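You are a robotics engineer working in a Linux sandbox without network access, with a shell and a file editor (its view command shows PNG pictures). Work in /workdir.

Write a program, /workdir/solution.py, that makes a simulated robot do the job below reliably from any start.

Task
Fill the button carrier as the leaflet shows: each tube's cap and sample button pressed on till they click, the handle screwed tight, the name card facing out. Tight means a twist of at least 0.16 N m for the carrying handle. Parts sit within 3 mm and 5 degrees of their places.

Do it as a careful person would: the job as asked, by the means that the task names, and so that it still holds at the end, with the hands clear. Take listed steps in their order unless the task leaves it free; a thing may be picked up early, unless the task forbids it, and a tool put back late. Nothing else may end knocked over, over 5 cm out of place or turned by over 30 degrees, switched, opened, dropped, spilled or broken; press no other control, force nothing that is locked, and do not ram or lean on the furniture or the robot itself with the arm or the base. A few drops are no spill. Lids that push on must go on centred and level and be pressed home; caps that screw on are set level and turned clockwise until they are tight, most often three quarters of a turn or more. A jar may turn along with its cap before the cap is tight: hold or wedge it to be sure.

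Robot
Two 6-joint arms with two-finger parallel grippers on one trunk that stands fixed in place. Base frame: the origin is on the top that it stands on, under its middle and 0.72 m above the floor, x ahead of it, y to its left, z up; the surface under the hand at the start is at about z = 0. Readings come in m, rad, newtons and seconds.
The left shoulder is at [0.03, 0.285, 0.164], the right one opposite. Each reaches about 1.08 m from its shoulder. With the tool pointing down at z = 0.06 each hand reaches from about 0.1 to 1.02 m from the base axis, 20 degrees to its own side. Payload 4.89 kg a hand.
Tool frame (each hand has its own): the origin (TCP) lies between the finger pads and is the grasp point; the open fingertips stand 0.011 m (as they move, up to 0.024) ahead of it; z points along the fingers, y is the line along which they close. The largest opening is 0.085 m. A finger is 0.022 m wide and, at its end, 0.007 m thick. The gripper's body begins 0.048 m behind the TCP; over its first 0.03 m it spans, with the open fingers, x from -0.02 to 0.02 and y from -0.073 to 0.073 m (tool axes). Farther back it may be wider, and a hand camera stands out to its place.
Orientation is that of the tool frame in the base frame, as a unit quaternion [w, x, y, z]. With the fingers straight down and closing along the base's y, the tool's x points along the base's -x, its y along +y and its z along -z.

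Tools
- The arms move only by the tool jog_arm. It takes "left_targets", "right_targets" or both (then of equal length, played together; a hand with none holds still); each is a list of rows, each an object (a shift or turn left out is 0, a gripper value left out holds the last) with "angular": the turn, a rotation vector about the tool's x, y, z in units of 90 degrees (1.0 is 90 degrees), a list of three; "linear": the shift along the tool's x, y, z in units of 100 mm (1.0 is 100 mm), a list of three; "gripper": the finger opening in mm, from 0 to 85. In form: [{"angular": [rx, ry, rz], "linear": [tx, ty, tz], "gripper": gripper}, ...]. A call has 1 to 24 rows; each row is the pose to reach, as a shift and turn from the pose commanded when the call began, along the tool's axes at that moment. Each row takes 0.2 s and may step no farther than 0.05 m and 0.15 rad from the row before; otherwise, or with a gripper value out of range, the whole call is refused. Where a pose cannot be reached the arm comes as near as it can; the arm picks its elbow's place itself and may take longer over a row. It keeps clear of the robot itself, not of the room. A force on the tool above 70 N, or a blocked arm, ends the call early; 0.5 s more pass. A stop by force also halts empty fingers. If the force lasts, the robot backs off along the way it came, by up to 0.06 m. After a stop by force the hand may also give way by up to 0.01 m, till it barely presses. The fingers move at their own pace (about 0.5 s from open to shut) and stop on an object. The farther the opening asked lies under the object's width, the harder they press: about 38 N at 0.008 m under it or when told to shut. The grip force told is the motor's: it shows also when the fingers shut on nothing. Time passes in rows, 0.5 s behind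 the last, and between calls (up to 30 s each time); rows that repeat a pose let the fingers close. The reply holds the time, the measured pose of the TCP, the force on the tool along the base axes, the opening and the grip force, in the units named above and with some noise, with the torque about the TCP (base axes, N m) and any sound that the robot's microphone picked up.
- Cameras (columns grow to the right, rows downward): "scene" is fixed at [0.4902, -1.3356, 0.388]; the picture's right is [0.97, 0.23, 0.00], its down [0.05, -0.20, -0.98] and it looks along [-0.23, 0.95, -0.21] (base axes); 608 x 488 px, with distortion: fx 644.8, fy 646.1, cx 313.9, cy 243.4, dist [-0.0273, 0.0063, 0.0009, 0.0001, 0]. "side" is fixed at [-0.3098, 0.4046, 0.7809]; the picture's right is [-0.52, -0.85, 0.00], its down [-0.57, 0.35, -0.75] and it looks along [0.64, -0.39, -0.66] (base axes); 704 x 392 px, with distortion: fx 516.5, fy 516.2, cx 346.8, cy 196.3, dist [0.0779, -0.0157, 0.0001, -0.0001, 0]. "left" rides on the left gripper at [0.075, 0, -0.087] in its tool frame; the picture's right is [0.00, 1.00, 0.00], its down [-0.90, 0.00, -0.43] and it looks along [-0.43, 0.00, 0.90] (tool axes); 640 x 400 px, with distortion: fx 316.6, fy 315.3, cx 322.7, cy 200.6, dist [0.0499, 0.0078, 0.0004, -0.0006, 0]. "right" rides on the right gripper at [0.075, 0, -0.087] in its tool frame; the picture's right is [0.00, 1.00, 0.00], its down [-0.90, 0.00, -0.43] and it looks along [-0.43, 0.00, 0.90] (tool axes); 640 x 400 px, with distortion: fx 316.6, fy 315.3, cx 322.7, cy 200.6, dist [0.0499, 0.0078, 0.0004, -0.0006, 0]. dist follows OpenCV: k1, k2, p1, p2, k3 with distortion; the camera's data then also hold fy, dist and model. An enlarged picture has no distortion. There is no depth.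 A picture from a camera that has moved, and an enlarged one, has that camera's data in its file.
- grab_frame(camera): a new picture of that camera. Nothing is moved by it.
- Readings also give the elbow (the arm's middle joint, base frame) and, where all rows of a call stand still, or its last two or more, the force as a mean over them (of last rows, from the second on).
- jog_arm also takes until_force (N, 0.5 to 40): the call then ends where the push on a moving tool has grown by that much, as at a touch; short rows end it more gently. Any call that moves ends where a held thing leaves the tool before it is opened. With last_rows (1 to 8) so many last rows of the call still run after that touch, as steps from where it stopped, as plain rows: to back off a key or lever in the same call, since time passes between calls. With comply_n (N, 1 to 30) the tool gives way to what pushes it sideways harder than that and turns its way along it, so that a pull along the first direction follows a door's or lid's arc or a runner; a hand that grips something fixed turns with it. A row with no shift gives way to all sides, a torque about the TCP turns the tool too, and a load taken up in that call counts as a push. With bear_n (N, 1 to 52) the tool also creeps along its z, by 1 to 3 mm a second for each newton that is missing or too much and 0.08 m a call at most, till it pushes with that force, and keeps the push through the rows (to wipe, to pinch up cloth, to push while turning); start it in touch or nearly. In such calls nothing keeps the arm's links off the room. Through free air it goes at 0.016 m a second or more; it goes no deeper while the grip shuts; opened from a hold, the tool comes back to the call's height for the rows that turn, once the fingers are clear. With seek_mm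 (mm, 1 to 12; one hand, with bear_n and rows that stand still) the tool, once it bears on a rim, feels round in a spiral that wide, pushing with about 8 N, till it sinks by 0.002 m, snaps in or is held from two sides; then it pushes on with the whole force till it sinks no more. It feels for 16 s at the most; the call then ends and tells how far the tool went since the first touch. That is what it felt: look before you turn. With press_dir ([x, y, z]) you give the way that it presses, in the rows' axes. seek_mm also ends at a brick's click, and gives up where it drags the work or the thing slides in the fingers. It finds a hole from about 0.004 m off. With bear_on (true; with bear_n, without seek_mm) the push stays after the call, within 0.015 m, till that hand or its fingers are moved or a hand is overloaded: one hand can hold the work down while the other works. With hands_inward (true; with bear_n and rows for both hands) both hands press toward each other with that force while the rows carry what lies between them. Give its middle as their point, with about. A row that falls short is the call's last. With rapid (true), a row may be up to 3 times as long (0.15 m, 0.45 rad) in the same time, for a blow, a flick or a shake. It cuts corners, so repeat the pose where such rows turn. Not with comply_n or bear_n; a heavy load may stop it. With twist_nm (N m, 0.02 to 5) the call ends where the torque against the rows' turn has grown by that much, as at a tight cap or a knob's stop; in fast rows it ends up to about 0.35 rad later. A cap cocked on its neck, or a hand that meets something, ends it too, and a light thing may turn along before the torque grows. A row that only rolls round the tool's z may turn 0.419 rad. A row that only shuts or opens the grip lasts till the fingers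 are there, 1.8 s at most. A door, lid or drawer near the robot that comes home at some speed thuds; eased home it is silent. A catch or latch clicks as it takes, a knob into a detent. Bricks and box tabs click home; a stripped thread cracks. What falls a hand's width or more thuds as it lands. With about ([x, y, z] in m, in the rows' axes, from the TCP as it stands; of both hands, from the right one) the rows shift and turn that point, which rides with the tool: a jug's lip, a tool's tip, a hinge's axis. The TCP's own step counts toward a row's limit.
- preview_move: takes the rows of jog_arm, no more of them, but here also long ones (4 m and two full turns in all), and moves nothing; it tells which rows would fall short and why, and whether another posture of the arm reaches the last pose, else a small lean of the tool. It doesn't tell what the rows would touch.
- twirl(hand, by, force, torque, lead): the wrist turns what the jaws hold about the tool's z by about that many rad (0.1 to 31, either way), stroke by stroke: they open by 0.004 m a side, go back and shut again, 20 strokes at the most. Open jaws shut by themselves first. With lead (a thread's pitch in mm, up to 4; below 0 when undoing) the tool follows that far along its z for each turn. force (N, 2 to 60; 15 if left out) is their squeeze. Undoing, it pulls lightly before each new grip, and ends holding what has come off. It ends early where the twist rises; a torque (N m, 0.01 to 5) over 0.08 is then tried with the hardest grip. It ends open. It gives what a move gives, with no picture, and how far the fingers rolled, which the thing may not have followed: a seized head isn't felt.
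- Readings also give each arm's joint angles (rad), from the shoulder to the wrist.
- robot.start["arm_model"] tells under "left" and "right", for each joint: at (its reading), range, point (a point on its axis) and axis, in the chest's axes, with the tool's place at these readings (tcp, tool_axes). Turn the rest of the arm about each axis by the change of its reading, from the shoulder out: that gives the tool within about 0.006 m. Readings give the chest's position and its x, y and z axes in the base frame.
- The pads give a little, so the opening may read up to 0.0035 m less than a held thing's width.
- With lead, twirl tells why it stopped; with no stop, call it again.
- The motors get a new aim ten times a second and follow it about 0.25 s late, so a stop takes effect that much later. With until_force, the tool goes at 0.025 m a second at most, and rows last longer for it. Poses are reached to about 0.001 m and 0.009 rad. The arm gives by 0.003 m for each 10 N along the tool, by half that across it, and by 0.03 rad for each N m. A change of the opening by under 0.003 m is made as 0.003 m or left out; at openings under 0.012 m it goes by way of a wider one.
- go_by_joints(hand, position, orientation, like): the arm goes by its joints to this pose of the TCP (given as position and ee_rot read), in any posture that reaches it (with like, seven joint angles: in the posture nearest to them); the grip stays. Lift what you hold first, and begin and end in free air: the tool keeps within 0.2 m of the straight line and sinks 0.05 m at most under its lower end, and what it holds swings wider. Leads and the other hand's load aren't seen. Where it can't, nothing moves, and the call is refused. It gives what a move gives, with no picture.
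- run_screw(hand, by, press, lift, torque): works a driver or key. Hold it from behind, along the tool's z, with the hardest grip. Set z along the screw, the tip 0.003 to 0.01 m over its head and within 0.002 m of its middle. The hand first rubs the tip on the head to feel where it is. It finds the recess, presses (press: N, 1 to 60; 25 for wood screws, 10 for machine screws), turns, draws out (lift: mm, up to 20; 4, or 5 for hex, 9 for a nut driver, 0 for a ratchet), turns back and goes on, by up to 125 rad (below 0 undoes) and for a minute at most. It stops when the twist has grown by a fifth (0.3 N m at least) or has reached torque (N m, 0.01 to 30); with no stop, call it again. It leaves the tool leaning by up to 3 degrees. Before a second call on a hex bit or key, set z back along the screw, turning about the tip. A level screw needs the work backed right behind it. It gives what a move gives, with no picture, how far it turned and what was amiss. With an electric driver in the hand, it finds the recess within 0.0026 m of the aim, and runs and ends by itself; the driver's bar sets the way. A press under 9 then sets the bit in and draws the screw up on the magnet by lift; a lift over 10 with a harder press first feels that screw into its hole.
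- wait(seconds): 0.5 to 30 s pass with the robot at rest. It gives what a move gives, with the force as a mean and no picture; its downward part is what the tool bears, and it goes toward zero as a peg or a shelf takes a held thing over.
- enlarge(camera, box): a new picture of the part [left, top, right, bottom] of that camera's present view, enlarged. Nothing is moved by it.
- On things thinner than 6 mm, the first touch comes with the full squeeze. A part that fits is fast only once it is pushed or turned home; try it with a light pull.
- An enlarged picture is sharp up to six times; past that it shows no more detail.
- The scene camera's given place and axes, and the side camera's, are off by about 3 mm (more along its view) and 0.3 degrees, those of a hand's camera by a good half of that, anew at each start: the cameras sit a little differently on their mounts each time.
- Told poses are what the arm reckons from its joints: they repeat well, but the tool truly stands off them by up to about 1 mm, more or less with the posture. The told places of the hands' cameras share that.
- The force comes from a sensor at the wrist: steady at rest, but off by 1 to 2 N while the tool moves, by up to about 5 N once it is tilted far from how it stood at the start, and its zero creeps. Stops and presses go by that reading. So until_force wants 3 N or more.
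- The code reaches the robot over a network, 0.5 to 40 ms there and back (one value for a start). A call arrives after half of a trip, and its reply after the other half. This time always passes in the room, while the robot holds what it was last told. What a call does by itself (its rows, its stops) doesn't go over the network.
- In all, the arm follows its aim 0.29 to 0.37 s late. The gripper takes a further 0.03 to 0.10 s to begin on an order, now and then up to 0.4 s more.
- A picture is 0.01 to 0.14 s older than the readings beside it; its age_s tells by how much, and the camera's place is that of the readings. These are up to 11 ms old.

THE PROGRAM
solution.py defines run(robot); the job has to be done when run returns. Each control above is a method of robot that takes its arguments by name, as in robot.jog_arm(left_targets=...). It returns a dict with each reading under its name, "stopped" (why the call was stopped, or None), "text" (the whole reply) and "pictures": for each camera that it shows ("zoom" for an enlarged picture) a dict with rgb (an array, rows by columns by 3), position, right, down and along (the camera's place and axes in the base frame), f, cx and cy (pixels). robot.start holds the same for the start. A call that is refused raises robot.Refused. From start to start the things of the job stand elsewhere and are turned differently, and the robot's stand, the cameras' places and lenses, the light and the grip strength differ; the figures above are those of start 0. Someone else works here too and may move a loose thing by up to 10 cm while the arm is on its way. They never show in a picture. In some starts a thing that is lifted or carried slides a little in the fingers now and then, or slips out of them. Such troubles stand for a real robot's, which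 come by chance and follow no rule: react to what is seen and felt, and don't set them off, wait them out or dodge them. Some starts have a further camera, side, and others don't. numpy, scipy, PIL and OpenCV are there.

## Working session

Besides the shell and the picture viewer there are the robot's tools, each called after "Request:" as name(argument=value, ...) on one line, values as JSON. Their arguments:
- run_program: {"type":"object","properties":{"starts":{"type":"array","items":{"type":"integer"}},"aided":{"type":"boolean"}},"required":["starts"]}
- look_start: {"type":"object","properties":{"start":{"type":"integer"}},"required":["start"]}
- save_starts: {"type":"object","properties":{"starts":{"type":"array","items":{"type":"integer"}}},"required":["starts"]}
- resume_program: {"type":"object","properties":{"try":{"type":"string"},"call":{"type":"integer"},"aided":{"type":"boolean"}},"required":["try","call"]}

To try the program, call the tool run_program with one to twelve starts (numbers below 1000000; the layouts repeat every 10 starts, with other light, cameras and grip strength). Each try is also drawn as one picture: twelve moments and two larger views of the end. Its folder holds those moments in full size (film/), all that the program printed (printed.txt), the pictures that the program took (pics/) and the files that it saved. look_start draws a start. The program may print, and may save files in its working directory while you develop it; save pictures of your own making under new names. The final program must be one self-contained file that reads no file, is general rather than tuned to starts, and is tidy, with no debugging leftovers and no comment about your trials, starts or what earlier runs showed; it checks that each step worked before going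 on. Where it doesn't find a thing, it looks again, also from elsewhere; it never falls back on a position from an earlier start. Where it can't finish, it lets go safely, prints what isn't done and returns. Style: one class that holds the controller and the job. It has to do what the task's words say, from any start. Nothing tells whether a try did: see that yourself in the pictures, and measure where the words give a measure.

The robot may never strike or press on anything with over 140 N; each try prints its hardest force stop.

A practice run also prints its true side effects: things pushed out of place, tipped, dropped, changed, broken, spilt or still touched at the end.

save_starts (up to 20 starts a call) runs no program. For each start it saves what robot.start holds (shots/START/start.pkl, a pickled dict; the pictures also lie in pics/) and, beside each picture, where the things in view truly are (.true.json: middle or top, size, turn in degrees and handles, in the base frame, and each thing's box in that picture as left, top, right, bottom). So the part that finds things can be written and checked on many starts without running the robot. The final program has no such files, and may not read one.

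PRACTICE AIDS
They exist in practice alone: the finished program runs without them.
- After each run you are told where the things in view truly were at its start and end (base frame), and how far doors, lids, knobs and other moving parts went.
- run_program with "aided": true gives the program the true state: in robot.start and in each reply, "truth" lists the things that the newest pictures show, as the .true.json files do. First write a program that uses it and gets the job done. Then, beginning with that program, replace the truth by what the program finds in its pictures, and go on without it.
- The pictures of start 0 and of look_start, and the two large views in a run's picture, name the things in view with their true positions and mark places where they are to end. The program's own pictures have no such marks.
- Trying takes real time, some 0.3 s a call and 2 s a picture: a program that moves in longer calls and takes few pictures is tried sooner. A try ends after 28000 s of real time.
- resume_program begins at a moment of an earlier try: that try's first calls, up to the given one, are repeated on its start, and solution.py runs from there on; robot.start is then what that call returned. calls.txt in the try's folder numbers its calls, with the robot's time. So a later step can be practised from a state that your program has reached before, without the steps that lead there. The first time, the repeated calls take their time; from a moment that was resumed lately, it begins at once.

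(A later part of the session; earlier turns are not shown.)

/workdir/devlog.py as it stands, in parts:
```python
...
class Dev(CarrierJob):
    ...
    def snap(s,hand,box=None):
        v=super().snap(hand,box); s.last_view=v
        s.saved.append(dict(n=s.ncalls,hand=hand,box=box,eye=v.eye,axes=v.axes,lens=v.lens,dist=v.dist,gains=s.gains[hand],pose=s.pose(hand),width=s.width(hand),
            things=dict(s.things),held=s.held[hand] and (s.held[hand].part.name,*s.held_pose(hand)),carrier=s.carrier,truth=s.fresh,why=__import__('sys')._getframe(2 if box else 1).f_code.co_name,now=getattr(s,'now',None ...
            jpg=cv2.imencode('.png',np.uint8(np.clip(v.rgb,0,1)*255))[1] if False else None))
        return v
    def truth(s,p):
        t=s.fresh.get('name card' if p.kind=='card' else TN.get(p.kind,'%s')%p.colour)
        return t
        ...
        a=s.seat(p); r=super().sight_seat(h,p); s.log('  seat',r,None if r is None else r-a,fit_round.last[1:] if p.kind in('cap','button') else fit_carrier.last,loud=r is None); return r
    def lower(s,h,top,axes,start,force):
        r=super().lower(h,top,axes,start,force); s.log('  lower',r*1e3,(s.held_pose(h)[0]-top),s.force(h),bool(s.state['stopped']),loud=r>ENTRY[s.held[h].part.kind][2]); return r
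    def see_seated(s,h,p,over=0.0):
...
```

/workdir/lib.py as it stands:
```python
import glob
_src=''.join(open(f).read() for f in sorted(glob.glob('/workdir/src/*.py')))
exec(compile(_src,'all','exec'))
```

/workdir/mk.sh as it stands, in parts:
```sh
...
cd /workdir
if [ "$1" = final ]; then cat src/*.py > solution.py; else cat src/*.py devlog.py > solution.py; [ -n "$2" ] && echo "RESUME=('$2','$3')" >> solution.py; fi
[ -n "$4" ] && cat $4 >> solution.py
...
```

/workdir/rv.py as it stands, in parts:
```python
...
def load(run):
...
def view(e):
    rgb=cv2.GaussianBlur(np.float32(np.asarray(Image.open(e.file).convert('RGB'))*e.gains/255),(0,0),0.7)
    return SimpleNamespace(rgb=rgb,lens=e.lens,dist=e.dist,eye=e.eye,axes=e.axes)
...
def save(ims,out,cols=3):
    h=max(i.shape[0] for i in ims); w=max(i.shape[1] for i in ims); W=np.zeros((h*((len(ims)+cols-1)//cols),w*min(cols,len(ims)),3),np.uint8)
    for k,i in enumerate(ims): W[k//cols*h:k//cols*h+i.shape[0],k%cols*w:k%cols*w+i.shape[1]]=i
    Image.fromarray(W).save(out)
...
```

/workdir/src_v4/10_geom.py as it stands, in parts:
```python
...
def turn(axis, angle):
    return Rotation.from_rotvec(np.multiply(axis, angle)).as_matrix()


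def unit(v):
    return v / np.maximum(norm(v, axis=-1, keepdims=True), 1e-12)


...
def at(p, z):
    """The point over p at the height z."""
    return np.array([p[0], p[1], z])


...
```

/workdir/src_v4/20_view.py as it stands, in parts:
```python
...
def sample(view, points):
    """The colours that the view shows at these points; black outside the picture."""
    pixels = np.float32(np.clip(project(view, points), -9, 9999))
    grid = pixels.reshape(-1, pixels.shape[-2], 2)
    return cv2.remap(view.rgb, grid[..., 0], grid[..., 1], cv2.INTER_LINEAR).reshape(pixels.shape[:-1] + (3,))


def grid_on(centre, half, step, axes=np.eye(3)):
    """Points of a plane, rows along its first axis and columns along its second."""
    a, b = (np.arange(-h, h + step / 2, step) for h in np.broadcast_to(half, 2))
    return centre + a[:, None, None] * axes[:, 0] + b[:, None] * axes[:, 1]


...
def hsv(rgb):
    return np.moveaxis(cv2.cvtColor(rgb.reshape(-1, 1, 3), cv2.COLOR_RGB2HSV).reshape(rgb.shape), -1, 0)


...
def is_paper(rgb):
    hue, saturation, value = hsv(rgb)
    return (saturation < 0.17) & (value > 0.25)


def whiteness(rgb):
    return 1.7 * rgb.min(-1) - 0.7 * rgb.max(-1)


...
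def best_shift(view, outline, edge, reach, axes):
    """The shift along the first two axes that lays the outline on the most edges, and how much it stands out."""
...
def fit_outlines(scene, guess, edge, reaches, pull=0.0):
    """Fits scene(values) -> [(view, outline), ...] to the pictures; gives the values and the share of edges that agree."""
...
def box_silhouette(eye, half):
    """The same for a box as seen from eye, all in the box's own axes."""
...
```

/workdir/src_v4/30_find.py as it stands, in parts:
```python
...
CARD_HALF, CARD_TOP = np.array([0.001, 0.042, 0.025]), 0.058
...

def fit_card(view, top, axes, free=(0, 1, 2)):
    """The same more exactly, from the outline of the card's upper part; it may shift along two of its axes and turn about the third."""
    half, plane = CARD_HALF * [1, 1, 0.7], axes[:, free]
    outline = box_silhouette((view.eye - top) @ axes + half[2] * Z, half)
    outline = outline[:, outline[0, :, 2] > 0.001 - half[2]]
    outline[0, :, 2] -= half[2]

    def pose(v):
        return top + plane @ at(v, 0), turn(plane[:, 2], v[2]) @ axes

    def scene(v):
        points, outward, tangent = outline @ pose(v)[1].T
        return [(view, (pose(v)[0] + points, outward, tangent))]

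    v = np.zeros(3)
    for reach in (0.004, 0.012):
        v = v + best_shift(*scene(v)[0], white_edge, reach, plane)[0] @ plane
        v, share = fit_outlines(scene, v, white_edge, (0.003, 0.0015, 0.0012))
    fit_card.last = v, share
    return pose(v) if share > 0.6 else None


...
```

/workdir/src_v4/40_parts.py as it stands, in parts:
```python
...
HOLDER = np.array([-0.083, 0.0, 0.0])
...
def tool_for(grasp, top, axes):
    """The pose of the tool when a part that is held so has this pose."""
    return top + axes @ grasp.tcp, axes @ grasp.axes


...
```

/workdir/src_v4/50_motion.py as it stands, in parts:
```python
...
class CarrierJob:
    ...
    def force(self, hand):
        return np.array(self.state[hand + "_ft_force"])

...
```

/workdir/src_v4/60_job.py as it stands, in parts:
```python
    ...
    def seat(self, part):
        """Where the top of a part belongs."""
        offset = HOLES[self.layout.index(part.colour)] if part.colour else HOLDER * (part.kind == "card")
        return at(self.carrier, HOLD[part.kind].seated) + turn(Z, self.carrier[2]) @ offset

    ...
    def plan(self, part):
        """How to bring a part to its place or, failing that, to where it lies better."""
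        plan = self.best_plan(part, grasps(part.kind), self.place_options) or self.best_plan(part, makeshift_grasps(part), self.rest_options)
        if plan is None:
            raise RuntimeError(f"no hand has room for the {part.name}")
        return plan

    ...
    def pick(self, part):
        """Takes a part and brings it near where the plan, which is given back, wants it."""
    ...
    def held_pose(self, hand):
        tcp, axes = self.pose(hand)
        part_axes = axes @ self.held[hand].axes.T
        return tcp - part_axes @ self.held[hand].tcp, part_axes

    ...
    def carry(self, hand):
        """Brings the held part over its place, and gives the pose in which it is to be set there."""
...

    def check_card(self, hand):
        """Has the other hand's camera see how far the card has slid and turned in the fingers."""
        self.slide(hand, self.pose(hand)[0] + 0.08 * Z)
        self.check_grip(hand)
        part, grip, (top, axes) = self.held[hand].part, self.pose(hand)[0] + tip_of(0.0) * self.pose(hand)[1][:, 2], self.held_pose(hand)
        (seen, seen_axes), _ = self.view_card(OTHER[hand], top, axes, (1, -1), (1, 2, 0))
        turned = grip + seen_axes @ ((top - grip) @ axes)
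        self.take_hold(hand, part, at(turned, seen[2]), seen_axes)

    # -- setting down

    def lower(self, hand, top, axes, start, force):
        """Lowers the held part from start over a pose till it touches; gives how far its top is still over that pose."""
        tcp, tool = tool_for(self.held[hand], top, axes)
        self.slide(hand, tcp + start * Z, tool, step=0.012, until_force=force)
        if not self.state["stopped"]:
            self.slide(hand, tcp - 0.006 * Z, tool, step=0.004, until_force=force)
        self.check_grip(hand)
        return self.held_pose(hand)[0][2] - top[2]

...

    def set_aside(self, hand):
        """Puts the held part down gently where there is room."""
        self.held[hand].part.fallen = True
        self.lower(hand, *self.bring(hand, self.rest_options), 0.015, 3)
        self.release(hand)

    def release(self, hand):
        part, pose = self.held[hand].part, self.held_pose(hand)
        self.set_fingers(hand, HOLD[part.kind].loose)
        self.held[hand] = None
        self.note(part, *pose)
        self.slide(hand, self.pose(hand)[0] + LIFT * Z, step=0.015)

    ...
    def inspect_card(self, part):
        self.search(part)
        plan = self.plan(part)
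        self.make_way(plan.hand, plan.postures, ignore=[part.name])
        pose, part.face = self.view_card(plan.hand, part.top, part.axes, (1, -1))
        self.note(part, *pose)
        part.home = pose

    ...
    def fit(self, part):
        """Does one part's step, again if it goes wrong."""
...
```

```bash
cd /workdir; python3 - <<'EOF'
import re
p='src/60_job.py'; s=open(p).read()
a=s.index("    def check_card(self, hand):"); b=s.index("    # -- setting down")
s=s[:a]+s[b:]
s=s.replace('''    def set_aside(self, hand):''','''    def tuck_card(self, hand):
        """Dips the card's corner under the fingers into the holder, draws it to the holder's end, and levels the card there."""
        def pose(point, lean):
            return point - lean @ axes @ corner, lean @ axes

        top, axes = self.carry(hand)
        corner = CARD_HALF * [0, np.sign(self.held[hand].tcp[1]), -2]
        along, out = unit(axes @ corner * [1, 1, 0]), unit(turn(Z, self.carrier[2]) @ HOLDER)
        # Leaning outward keeps the gripper's knuckles off the caps.
        lean, dipped = turn(np.cross(Z, 5 * along + 4 * out), np.radians(1)), top + axes @ corner - 0.008 * along + 0.006 * Z
        for aside in (0, 0.002, -0.002, 0.004, -0.004):
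            if self.lower(hand, *pose(dipped + aside * out, lean), 0.012, 8, 0) < 0.003:
                self.slide(hand, self.pose(hand)[0] + 0.015 * along, step=0.0015, until_force=4)
                held_top, held_axes = self.held_pose(hand)
                level = pose(at(held_top + held_axes @ corner, dipped[2] - 0.006), np.eye(3))
                self.slide(hand, *tool_for(self.held[hand], level[0] + 0.006 * Z, axes), step=0.003)
                if self.lower(hand, *level, 0.006, 4) < 0.0065:
                    return True
            self.slide(hand, at(self.pose(hand)[0], top[2] + self.held[hand].tcp[2] + 0.022), step=0.012)
        return False

    def set_aside(self, hand):''')
s=s.replace('''    def lower(self, hand, top, axes, start, force):
        """Lowers the held part from start over a pose till it touches; gives how far its top is still over that pose."""
        tcp, tool = tool_for(self.held[hand], top, axes)
        self.slide(hand, tcp + start * Z, tool, step=0.012, until_force=force)
        if not self.state["stopped"]:
            self.slide(hand, tcp - 0.006 * Z, tool, step=0.004, until_force=force)''','''    def lower(self, hand, top, axes, start, force, beyond=0.006):
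        """Lowers the held part from start over a pose till it touches; gives how far its top is still over that pose."""
        tcp, tool = tool_for(self.held[hand], top, axes)
        self.slide(hand, tcp + start * Z, tool, step=0.012, until_force=force)
        if not self.state["stopped"]:
            self.slide(hand, tcp - beyond * Z, tool, step=0.004, until_force=force)''')
open(p,'w').write(s)
s=open('devlog.py').read()
s=s.replace("def lower(s,h,top,axes,start,force):\n        r=super().lower(h,top,axes,start,force);","def lower(s,h,top,axes,start,force,*a):\n        r=super().lower(h,top,axes,start,force,*a);")
open('devlog.py','w').write(s)
EOF
cat > x_card.py <<'EOF'

def tr(s,hand,tag):
    s.snap(hand); t=s.fresh.get('name card'); a,b=s.held_pose(hand) if s.held[hand] else (s.seat(s.parts['card',None]),np.eye(3))
    print(tag,t and (np.round((np.array(t['centre'])-(a-0.025*b[:,2]))*1e3,1),t['tilt'],t['yaw'],t['foot_top_z']))
_slide=Dev.slide
def slide(s,hand,goal,goal_axes=None,step=0.025,**o):
    a=s.pose(hand)[0]; r=_slide(s,hand,goal,goal_axes,step,**o)
    if step==0.0015: print('  drawn',np.round((s.pose(hand)[0]-a)*1e3,1),s.force(hand),bool(s.state['stopped']))
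    if step==0.003: print('  level',s.force(hand))
    return r
Dev.slide=slide
_lower=Dev.lower
def lower(s,h,*a):
    r=_lower(s,h,*a); print('  over %.1f'%(r*1e3),s.force(h),bool(s.state['stopped'])); return r
Dev.lower=lower
def put(s,part):
    s.inspect_card(part); plan=s.pick(part); hand=plan.hand
    top,axes=s.carry(hand); q=s.pose(hand)
    for e in ((0,0,0),(0,4,0),(0,-4,0),(3,2,0),(-3,-2,0),(0,0,1.5),(1,0,-1.5)):
        s.carry=lambda h:(top+1e-3*np.array([e[0],e[1],0]),turn(Z,np.radians(e[2]))@axes)
        print(e); ok=s.tuck_card(hand); tr(s,hand,f'  {ok}')
        s.slide(hand,at(s.pose(hand)[0],q[0][2]),step=0.012)
    s.carry=lambda h:(top,axes); s.tuck_card(hand)
    a,b=s.held_pose(hand); L=turn(Y,-np.radians(4)); f=a-0.05*Z+0.001*Z
    s.slide(hand,*tool_for(s.held[hand],f+L@(0.05*Z),L@b),step=0.003); s.release(hand); tr(s,hand,'released')
    raise SystemExit
Dev.put=put
EOF
./mk.sh dev 032_start53 card x_card.py
```

```text
(no output)
```

Request:
resume_program(try="032_start53", call=443, aided=true)

```text
start 53: the program ran to its end; ended at 1351 s after 123 calls; force stops 0; side effects: none; picture: runs/034_start53/film.png
truly, at the start (base frame, m): pink button tube middle [0.294, 0.259, 0.053], turned -108.0 degrees; yellow button tube middle [0.339, 0.172, 0.053], turned -108.0 degrees; teal button tube middle [0.273, 0.194, 0.053], turned -108.0 degrees; blue button tube middle [0.381, 0.302, 0.053], turned -108.0 degrees; purple button tube middle [0.315, 0.323, 0.053], turned -108.0 degrees; orange button tube middle [0.36, 0.237, 0.053], turned -108.0 degrees; name card middle [0.168, 0.355, 0.033], turned -97.0 degrees; pink cap middle [0.228, -0.3, 0.01], turned 153.0 degrees; pink sample button middle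 [0.314, -0.329, 0.018], turned -177.0 degrees; yellow cap middle [0.164, -0.369, 0.01], turned 153.0 degrees; yellow sample button middle [0.32, -0.428, 0.018], turned -177.0 degrees; teal cap middle [0.218, -0.175, 0.01], turned -177.0 degrees; teal sample button middle [0.311, -0.279, 0.018], turned -177.0 degrees; blue cap middle [0.05, -0.219, 0.01], turned -177.0 degrees; blue sample button middle [0.322, -0.478, 0.018], turned -177.0 degrees; purple cap middle [0.225, -0.391, 0.01], turned -177.0 degrees
truly, at the end (base frame, m): pink button tube middle [0.252, 0.042, 0.056], turned -153.0 degrees; yellow button tube middle [0.251, -0.026, 0.056], turned -142.0 degrees; teal button tube middle [0.252, -0.094, 0.056], turned -138.0 degrees; blue button tube middle [0.168, 0.042, 0.056], turned -169.0 degrees; purple button tube middle [0.167, -0.025, 0.056], turned -107.0 degrees; orange button tube middle [0.167, -0.093, 0.056], turned -114.0 degrees; name card middle [0.168, 0.353, 0.039], turned -97.0 degrees; pink cap middle [0.252, 0.042, 0.101], turned 168.0 degrees; pink sample button middle [0.252, 0.042, 0.111], turned -165.0 degrees; yellow cap middle [0.251, -0.026, 0.101], turned 93.0 degrees; yellow sample button middle [0.251, -0.026, 0.111], turned -161.0 degrees; teal cap middle [0.252, -0.094, 0.101], turned -178.0 degrees; teal sample button middle [0.252, -0.094, 0.111], turned -177.0 degrees; blue cap middle [0.168, 0.042, 0.101], turned -147.0 degrees; blue sample button middle [0.168, 0.042, 0.111], turned -71.0 degrees; purple cap middle [0.167, -0.025, 0.101], turned -161.0 degrees
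[1106|456]     STOP jog_arm stopped in row 7 (right hand): the held thing left the tool; the commanded pose is
Trying again: the card is not in the fingers
Trying again: the card can't be made out
Trying again: the card can't be made out
Trying again: the card can't be made out
Trying again: the card can't be made out
Left out: the card can't be fitted
Not done: card
[1351|563] END [card]
```

```bash
cd /workdir; grep -v fingers runs/034_start53/log.txt | cut -c1-170 | head -14; cat > t55.py <<'EOF'
from rv import *
import sys
E=[e for r in sys.argv[1:] for e in load(r) if e.why in('view_card',)]
print(len(E)); ims=[]
for e in E[:6]:
    v=view(e); t=e.truth.get('name card'); print(e.n,e.hand,t and (t['centre'],t['tilt'],t['yaw']))
    ims.append(cv2.resize(np.uint8(np.clip(v.rgb,0,1)*255),(427,267)))
save(ims,'v/a.png',3)
EOF
python3 t55.py 034_start53
```

```text
[1075|443] FIT card
[1075|443]   search card (165.0 352.5 58.0) False
[1079|445]   found (166.5 354.0 58.0) tilt 0 [truth-exp (1.5 1.0 0.0) tilt 0 yaw -97]
[1079|445]   plan right True cost 1.753 tilt 0 (-0.0 -34.0 11.1) 1.2
[1083|447]   card (1.3 0.5 0.0) -1 0 1 [truth-exp (0.2 0.5 0.0) tilt 0 yaw -97]
[1083|447]   plan right True cost 1.841 tilt 0 (-0.0 -34.0 11.1) 1.1
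[1093|451]   spot (0.0 0.0 0.0) [1] [truth-exp (0.2 0.5 0.0) tilt 0 yaw -97]
[1106|456]     STOP jog_arm stopped in row 7 (right hand): the held thing left the tool; the commanded pose is now the measured one
[1109|458]   search card (167.9 354.3 107.5) True
[1179|487]   card (-5.2 2.5 0.0) -1 0 0.6296 [truth-exp (5.3 -4.0 6.0) tilt 9 yaw -97]
[1179|487]   found (162.7 357.0 58.0) tilt 0 [truth-exp (5.3 -4.0 6.0) tilt 9 yaw -97]
[1179|487]   search card (162.7 357.0 58.0) False
[1181|489]   found (167.2 357.0 58.0) tilt 0 [truth-exp (0.8 -4.0 6.0) tilt 9 yaw -97]
[1181|489]   plan right True cost 2.196 tilt -6 (-0.0 -31.1 11.0) 0.9
36
447 right ([0.168, 0.355, 0.033], 0, -97.0)
461 right ([0.168, 0.353, 0.039], 9, -97.0)
463 right ([0.168, 0.353, 0.039], 9, -97.0)
465 right ([0.168, 0.353, 0.039], 9, -97.0)
469 right ([0.168, 0.353, 0.039], 9, -97.0)
471 right ([0.168, 0.353, 0.039], 9, -97.0)
```

View /workdir/v/a.png

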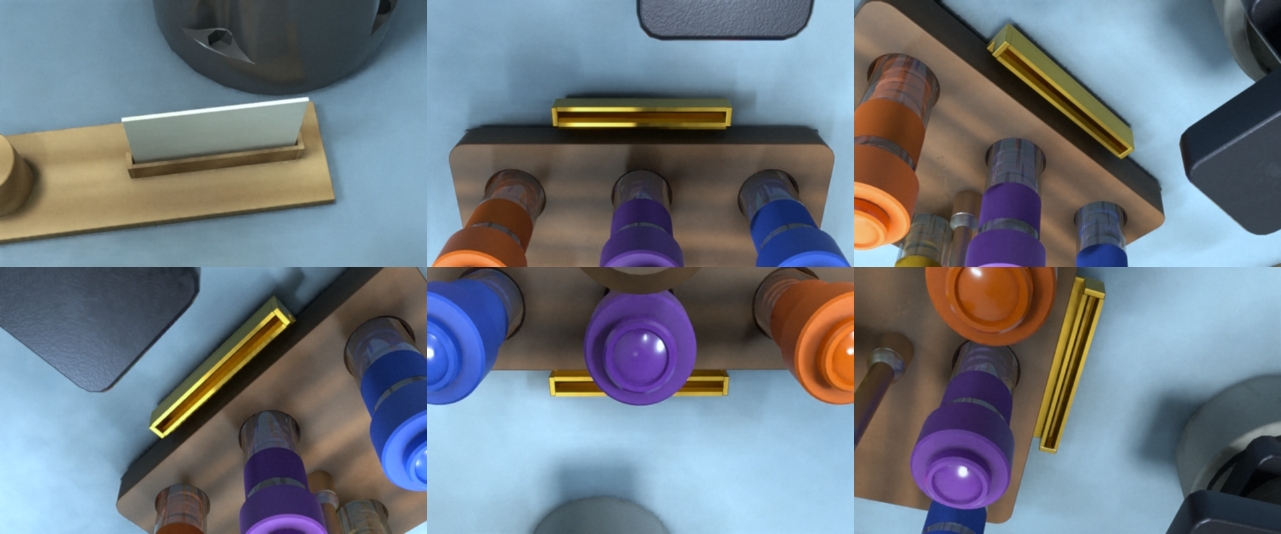

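```bash
cd /workdir; python3 - <<'EOF'
p='src/30_find.py'; s=open(p).read()
a=s.index("def fit_card(")
s=s[:a]+'''def fit_card(view, top, axes, tips=(0.0,)):
    """The same more exactly, from the outline of the card's upper part; it may stand tipped on a corner by about one of these angles."""
    half = CARD_HALF * [1, 1, 0.7]
    outline = box_silhouette((view.eye - top) @ axes + half[2] * Z, half)
    outline = outline[:, outline[0, :, 2] > 0.001 - half[2]]
    outline[0, :, 2] -= half[2]

    def pose(v):
        return top + axes @ at(v, CARD_HALF[1] * abs(v[3])), turn(Z, v[2]) @ axes @ turn(X, v[3])

    def scene(v):
        points, outward, tangent = outline @ pose(v)[1].T
        return [(view, (pose(v)[0] + points, outward, tangent))]

    fits = []
    for tip in tips:
        v = np.array([0, -0.03 * tip, 0, tip])
        for reach in (0.004, 0.012):
            v[:3] += best_shift(*scene(v)[0], white_edge, reach, axes)[0] @ axes
            v, share = fit_outlines(scene, v, white_edge, (0.003, 0.0015, 0.0012))
            fits.append((share, v.copy()))
    share, v = max(fits, key=lambda fit: fit[0])
    fit_card.last = v, share
    return pose(v) if share > 0.6 else None


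def printed_side(view, top, axes):
    """On which side along its x the card has writing, from the face that the view shows; None if that isn't paper."""
    side = np.sign((view.eye - top) @ axes[:, 0])
    rgb = sample(view, grid_on(top + axes @ [side * CARD_HALF[0], 0, -0.016], (0.032, 0.008), 0.0004, axes[:, 1:]))
    paper = cv2.morphologyEx(rgb, cv2.MORPH_CLOSE, np.ones((15, 1)))
    printed_side.last = np.mean(rgb.mean(-1) < 0.8 * paper.mean(-1)), is_paper(paper).mean()
    if is_paper(paper).mean() < 0.8:
        return None
    return side if np.mean(rgb.mean(-1) < 0.8 * paper.mean(-1)) > 0.04 else -side
'''
open(p,'w').write(s)
EOF
cat lib.py | head; cat > t56.py <<'EOF'
from rv import *
import sys
for r in sys.argv[1:]:
  E=[e for e in load(r) if e.why in('view_card',)]
  for e in E:
    v=view(e); t=e.truth.get('name card'); 
    C=turn(Z,e.carrier[2]); seat=at(e.carrier,0.059)+C@HOLDER
    look=v.eye+v.axes@unit(np.r_[(np.array(v.rgb.shape[1::-1])/2-v.lens[:2,2])/v.lens[0,0],1])*0.25
    if e.held: continue
    if norm((look-seat)[:2])<0.05: top,ax,w=seat,C,'holder'
    elif t and t['centre'][2]>0.02: top,ax,w=at(t['centre'],0.058)+[0.002,-0.002,0],turn(Z,np.radians(t['yaw']+90+1.5)),'stand'
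    else: continue
    sl=unit(v.eye-top)@ax[:,0]
    if abs(sl)<0.25: continue
    p=fit_card(v,top,ax,(0,0.15,-0.15)); vv,sh=fit_card.last
    f=p and printed_side(v,*p)
    there=t and norm((np.array(t['centre'])-top)[:2])<0.03
    print(r[-2:],e.n,w,'sl %.2f'%sl,'sh %.2f'%sh,f,p and '%.2f %.2f'%printed_side.last,'tip %.1f'%np.degrees(vv[3]),there and t['tilt'],there and p and (np.array(t['centre'])-p[0]+0.025*p[1][:,2])@ax*1e3)
EOF
python3 t56.py 032_start5{0,1,2,3,4,5,6,7,8,9} 034_start53 | awk '{k=$1 $3 $8 $13; if(c[k]++<3) print}'
```

```text
import glob
_src=''.join(open(f).read() for f in sorted(glob.glob('/workdir/src/*.py')))
exec(compile(_src,'all','exec'))
50 439 stand sl 0.52 sh 1.00 -1.0 0.00 1.00 tip -0.0 0 [ 0.7 -1.  -0. ]
50 455 holder sl -0.35 sh 1.00 None 0.14 0.00 tip 0.5 0 [-0.1 -0.2 -0.4]
51 438 stand sl 0.53 sh 0.85 -1.0 0.00 1.00 tip -0.2 0 [-2.  -0.6 -0.2]
51 458 holder sl -0.36 sh 1.00 None 0.16 0.00 tip 0.3 0 [-1.1 -0.9 -0.2]
52 440 stand sl 0.53 sh 0.98 -1.0 0.00 1.00 tip -0.0 0 [ 0.2 -0.2 -0. ]
52 456 holder sl -0.35 sh 1.00 None 0.15 0.00 tip 0.4 0 [-0.5 -0.1 -0.3]
53 447 stand sl 0.52 sh 1.00 -1.0 0.00 1.00 tip 0.1 0 [ 0.2  0.5 -0.1]
53 510 holder sl -0.35 sh 0.65 None 0.04 0.18 tip 8.4 False False
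55 435 stand sl 0.52 sh 1.00 -1.0 0.00 1.00 tip -0.0 0 [ 0.1  0.  -0. ]
55 483 holder sl -0.37 sh 0.68 None 0.04 0.00 tip -8.2 False False
55 485 holder sl -0.49 sh 0.59 None None tip 3.5 False False
55 488 holder sl -0.39 sh 0.59 None None tip -0.5 False False
55 500 stand sl -0.55 sh 0.76 -1.0 0.19 0.99 tip -9.3 8 [-0.   1.3 -1.2]
55 502 stand sl -0.56 sh 0.81 -1.0 0.17 0.95 tip -10.9 8 [ 1.3  2.8 -2.5]
55 504 stand sl -0.31 sh 0.74 -1.0 0.13 1.00 tip -2.0 8 [-1.9  2.2  4.5]
55 547 holder sl -0.36 sh 1.00 None 0.13 0.00 tip -9.2 9 [-0.1  1.7 -1.1]
56 593 stand sl 0.53 sh 1.00 -1.0 0.00 1.00 tip 0.0 0 [-1.3 -0.  -0. ]
56 618 holder sl -0.36 sh 0.58 None None tip 5.1 False False
56 620 holder sl -0.38 sh 0.50 None None tip -0.0 False False
56 623 holder sl -0.39 sh 0.59 None None tip 3.6 False False
57 501 stand sl 0.53 sh 1.00 -1.0 0.00 1.00 tip -0.0 0 [-1.6  0.7 -0. ]
57 519 holder sl -0.37 sh 1.00 None 0.17 0.00 tip 0.4 0 [-0.4  0.4 -0.3]
58 449 stand sl 0.53 sh 0.97 -1.0 0.00 1.00 tip -0.6 0 [-1.8  1.2 -0.5]
58 466 holder sl -0.36 sh 1.00 None 0.14 0.08 tip 0.1 0 [-0.3 -0.8 -0.1]
59 543 stand sl 0.53 sh 0.95 -1.0 0.00 1.00 tip -0.0 0 [-0.9 -1.3 -0. ]
59 561 holder sl -0.35 sh 1.00 None 0.14 0.63 tip 0.3 0 [-0.6 -0.2 -0.3]
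53 447 stand sl 0.52 sh 1.00 -1.0 0.00 1.00 tip 0.0 0 [ 0.1  0.5 -0. ]
53 461 holder sl -0.37 sh 0.60 None None tip 8.6 False False
53 463 holder sl -0.48 sh 0.57 None None tip -3.2 False False
53 478 stand sl -0.38 sh 0.66 -1.0 0.16 1.00 tip -3.3 9 [-0.8 -1.3  3.5]
53 480 stand sl -0.29 sh 0.78 None 0.04 0.41 tip -9.3 9 [ 0.9  2.  -1.2]
53 485 stand sl 0.36 sh 0.98 -1.0 0.00 1.00 tip -8.8 9 [-0.2  0.4 -0.7]
53 487 stand sl 0.63 sh 0.98 -1.0 0.00 1.00 tip -8.9 9 [-0.6  0.4 -0.8]
```

```bash
cd /workdir; cat > t57.py <<'EOF'
from rv import *
ims=[]
for r,n in (('032_start50',455),('032_start53',510),('032_start55',500),('032_start55',504),('032_start55',547),('034_start53',478),('034_start53',480),('032_start59',561),('032_start55',483)):
    e=[e for e in load(r) if e.n==n][0]; v=view(e)
    ims.append(cv2.resize(np.uint8(np.clip(v.rgb,0,1)*255),(400,250)))
    t=e.truth.get('name card')
    if t:
        ax=turn(Z,np.radians(t['yaw']+90)); rgb=sample(v,grid_on(np.array(t['centre'])+0.008*Z,(0.03,0.008),0.001,ax[:,1:]))
        print(r,n,[np.percentile(x,[20,50,80])*k for x,k in zip(hsv(rgb),(1,100,100))])
save(ims,'v/a.png',3)
EOF
python3 t57.py
```

```text
032_start50 455 [array([192. , 194.4, 197. ]), array([20.6, 21.5, 23.5]), array([51.4, 58.1, 59.5])]
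032_start53 510 [array([0., 0., 0.]), array([0., 0., 0.]), array([0., 0., 0.])]
032_start55 500 [array([130.3, 153. , 163.6]), array([ 9. , 10.7, 12.4]), array([29.8, 34.6, 35.7])]
032_start55 504 [array([ 86.7, 109.4, 121.7]), array([ 7.1,  8. , 10.2]), array([33.7, 38.8, 41.2])]
032_start55 547 [array([194.3, 196.1, 198.3]), array([22.5, 23.4, 25.3]), array([40.8, 46.6, 47.8])]
034_start53 478 [array([65.6, 75.9, 87.5]), array([10.9, 12.8, 15.4]), array([28.9, 34.1, 36.9])]
034_start53 480 [array([49.2, 55.9, 64.4]), array([15.2, 18.3, 21.8]), array([38. , 40.9, 45.3])]
032_start59 561 [array([189.6, 192.3, 195.6]), array([15.6, 16.8, 19.7]), array([36.5, 40.5, 42. ])]
032_start55 483 [array([0., 0., 0.]), array([0., 0., 0.]), array([0., 0., 0.])]
```

View /workdir/v/a.png

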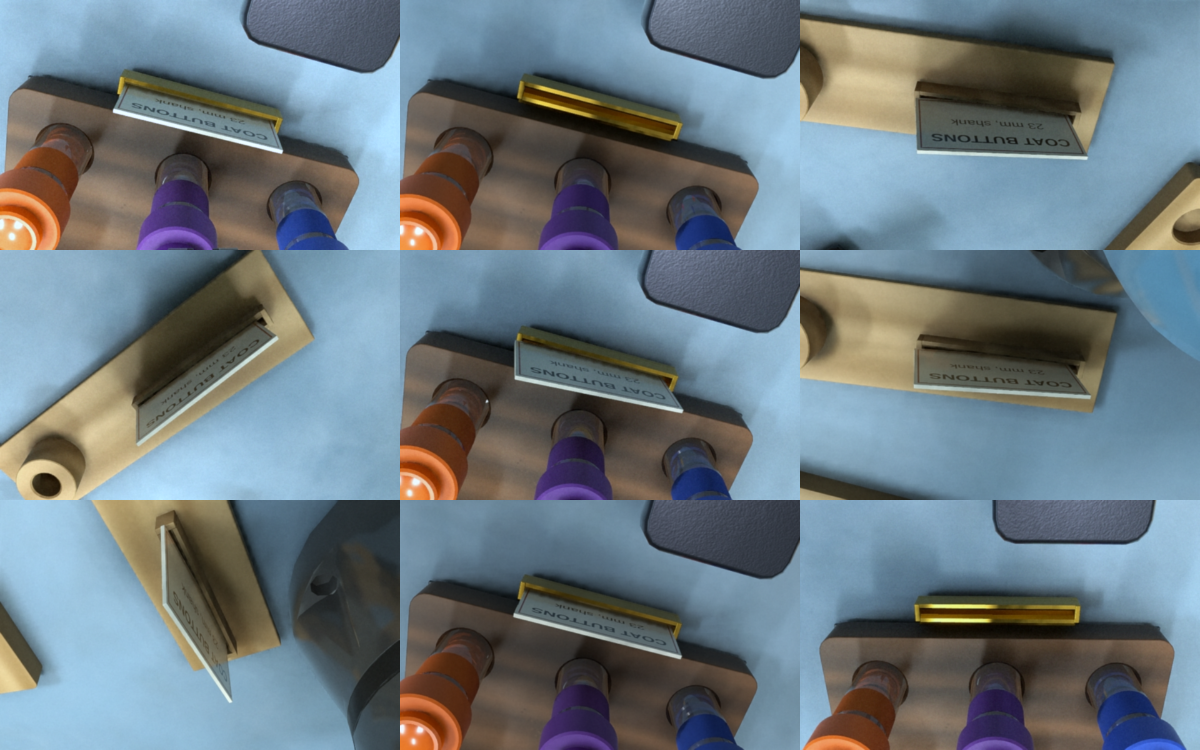

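```bash
cd /workdir; cat > t56.py <<'EOF'
from rv import *
import sys,lib
we=lib.white_edge
def tint_edge(lines):
    root=np.sqrt(lines+0.01); return norm(np.gradient(root/root.mean(-1,keepdims=True),axis=1),axis=-1)
EDG={'white':we,'colour':colour_edge,'tint':tint_edge,'mix':lambda l:np.maximum(we(l),0)+tint_edge(l),'mix2':lambda l:np.maximum(we(l),0)+2*tint_edge(l)}
for r in sys.argv[1:]:
  E=[e for e in load(r) if e.why in('view_card',)]; cnt={}
  for e in E:
    v=view(e); t=e.truth.get('name card'); 
    C=turn(Z,e.carrier[2]); seat=at(e.carrier,0.059)+C@HOLDER
    look=v.eye+v.axes@unit(np.r_[(np.array(v.rgb.shape[1::-1])/2-v.lens[:2,2])/v.lens[0,0],1])*0.25
    if e.held: continue
    if norm((look-seat)[:2])<0.05: top,ax,w=seat,C,'H'
    elif t and t['centre'][2]>0.02: top,ax,w=at(t['centre'],0.058)+[0.002,-0.002,0],turn(Z,np.radians(t['yaw']+90+1.5)),'S'
    else: continue
    sl=unit(v.eye-top)@ax[:,0]
    if abs(sl)<0.25: continue
    there=bool(t and norm((np.array(t['centre'])-top)[:2])<0.03)
    k=(w,there,sl>0); cnt[k]=cnt.get(k,0)+1
    if cnt[k]>(3 if there else 1): continue
    out=f"{r[1:3]}{r[-2:]} {e.n} {w} {sl:5.2f} {t['tilt'] if there else '-'}"
    for name in ('white','colour','mix2'):
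        lib.white_edge=EDG[name]
        p=fit_card(v,top,ax,(0,0.15,-0.15)); vv,sh=fit_card.last
        out+=' | %.2f %5.1f'%(sh,np.degrees(vv[3]))
        if p:
            line=p[0]+np.linspace(-0.038,0.038,39)[:,None]*p[1][:,1]; d=0.003*np.sign(sl)*p[1][:,0]
            W=[whiteness(sample(v,line+o)) for o in (0*d,-d,d)]
            out+=' %.2f'%np.percentile(W[0]-np.maximum(W[1],0*W[2]),25)
            if there: out+=' %4.1f %4.1f'%tuple(((np.array(t['centre'])-p[0]+0.025*p[1][:,2])@ax*1e3)[:2])
    print(out)
EOF
python3 t56.py 032_start5{0,1,3,5,6,7,8,9} 034_start53
```

```text
3250 439 S  0.52 0 | 1.00  -0.0 0.49  0.7 -1.0 | 1.00  -0.0 0.49  0.8 -1.1 | 1.00   0.0 0.49  0.8 -1.0
3250 455 H -0.35 0 | 1.00   0.5 0.54 -0.1 -0.2 | 1.00   0.5 0.55 -0.0 -0.2 | 1.00   0.6 0.55 -0.1 -0.2
3251 438 S  0.53 0 | 0.85  -0.2 0.47 -2.0 -0.6 | 1.00  -0.4 0.47 -2.0 -0.5 | 0.97  -0.2 0.47 -1.9 -0.5
3251 458 H -0.36 0 | 1.00   0.3 0.51 -1.1 -0.9 | 0.98   0.5 0.51 -1.1 -0.9 | 1.00   0.5 0.51 -1.1 -0.9
3253 447 S  0.52 0 | 1.00   0.1 0.62  0.2  0.5 | 1.00   0.1 0.62  0.3  0.5 | 1.00   0.2 0.62  0.2  0.5
3253 510 H -0.35 - | 0.65   8.4 -0.01 | 0.53  -6.4 | 0.66 -15.5 -0.18
3255 435 S  0.52 0 | 1.00  -0.0 0.46  0.1  0.0 | 1.00  -0.0 0.46  0.2  0.0 | 1.00  -0.0 0.46  0.2  0.0
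3255 483 H -0.37 - | 0.68  -8.2 -0.23 | 0.53  -7.4 | 0.65  -8.8 -0.22
3255 492 H  0.37 - | 0.60  10.9 | 0.65  10.1 -0.03 | 0.66 -10.5 -0.02
3255 500 S -0.55 8 | 0.76  -9.3 0.40 -0.0  1.3 | 0.71  -0.0 -0.35 -2.7 -1.5 | 0.85  -9.4 0.40  0.0  1.4
3255 502 S -0.56 8 | 0.81 -10.9 0.43  1.3  2.8 | 0.87 -12.6 -0.33  4.5  3.8 | 0.91  -8.8 0.43 -0.1  1.0
3255 504 S -0.31 8 | 0.74  -2.0 0.41 -1.9  2.2 | 0.76   0.0 -0.34 -0.1  0.2 | 0.76  -2.1 0.41 -1.9  2.2
3255 509 S  0.52 8 | 0.95  -8.4 0.44  0.4  0.8 | 0.98  -8.4 0.43  0.5  0.7 | 0.98  -8.3 0.44  0.5  0.8
3255 511 S  0.53 8 | 0.98  -9.1 0.48 -0.7  1.4 | 0.98  -9.2 0.48 -0.8  1.4 | 1.00  -9.1 0.48 -0.7  1.3
3255 547 H -0.36 9 | 1.00  -9.2 0.49 -0.1  1.7 | 1.00  -9.5 0.49 -0.0  1.8 | 1.00  -9.2 0.49 -0.2  1.7
3256 593 S  0.53 0 | 1.00   0.0 0.44 -1.3 -0.0 | 0.84   0.0 0.44 -1.3 -0.3 | 0.98  -0.0 0.44 -1.2  0.2
3256 618 H -0.36 - | 0.58   5.1 | 0.50 -15.8 | 0.58  -4.2
3256 627 H  0.37 - | 0.47   8.4 | 0.47   0.9 | 0.47   7.1
3257 501 S  0.53 0 | 1.00  -0.0 0.39 -1.6  0.7 | 1.00  -0.0 0.39 -1.5  0.7 | 1.00   0.0 0.39 -1.5  0.7
3257 519 H -0.37 0 | 1.00   0.4 0.47 -0.4  0.4 | 0.97   0.3 0.47 -0.4  0.4 | 0.95   0.4 0.47 -0.4  0.4
3258 449 S  0.53 0 | 0.97  -0.6 0.38 -1.8  1.2 | 0.79  -0.0 -0.25 -3.6  0.7 | 0.84  -0.0 0.37 -1.4  1.3
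3258 466 H -0.36 0 | 1.00   0.1 0.55 -0.3 -0.8 | 0.98  -0.0 0.55 -0.3 -0.8 | 0.98   0.1 0.56 -0.4 -0.8
3259 543 S  0.53 0 | 0.95  -0.0 0.34 -0.9 -1.3 | 0.89  -0.0 0.07 -1.5 -1.7 | 1.00   0.0 0.34 -0.8 -1.3
3259 561 H -0.35 0 | 1.00   0.3 0.54 -0.6 -0.2 | 0.98   0.6 0.54 -0.6 -0.2 | 1.00   0.5 0.54 -0.6 -0.2
3453 447 S  0.52 0 | 1.00   0.0 0.62  0.1  0.5 | 1.00   0.0 0.62  0.2  0.5 | 1.00   0.0 0.62  0.2  0.5
3453 461 H -0.37 - | 0.60   8.6 | 0.52 -10.2 | 0.55 -10.5
3453 469 H  0.37 - | 0.69  11.5 -0.00 | 0.73   3.0 -0.02 | 0.63 -11.6 -0.02
3453 478 S -0.38 9 | 0.66  -3.3 0.33 -0.8 -1.3 | 0.58  -9.2 | 0.58  -8.3
3453 480 S -0.29 9 | 0.78  -9.3 0.43  0.9  2.0 | 0.98  -9.3 0.43  0.8  2.0 | 0.76  -9.3 0.43  0.8  1.9
3453 485 S  0.36 9 | 0.98  -8.8 0.61 -0.2  0.4 | 1.00  -8.3 0.61  0.0  0.2 | 1.00  -8.6 0.61 -0.1  0.3
3453 487 S  0.63 9 | 0.98  -8.9 0.66 -0.6  0.4 | 0.96  -8.8 0.66 -0.5  0.4 | 0.98  -8.8 0.66 -0.5  0.4
3453 500 S -0.38 9 | 0.63  -9.6 0.37  1.1 -2.7 | 0.60  -9.3 | 0.60  -9.1
```

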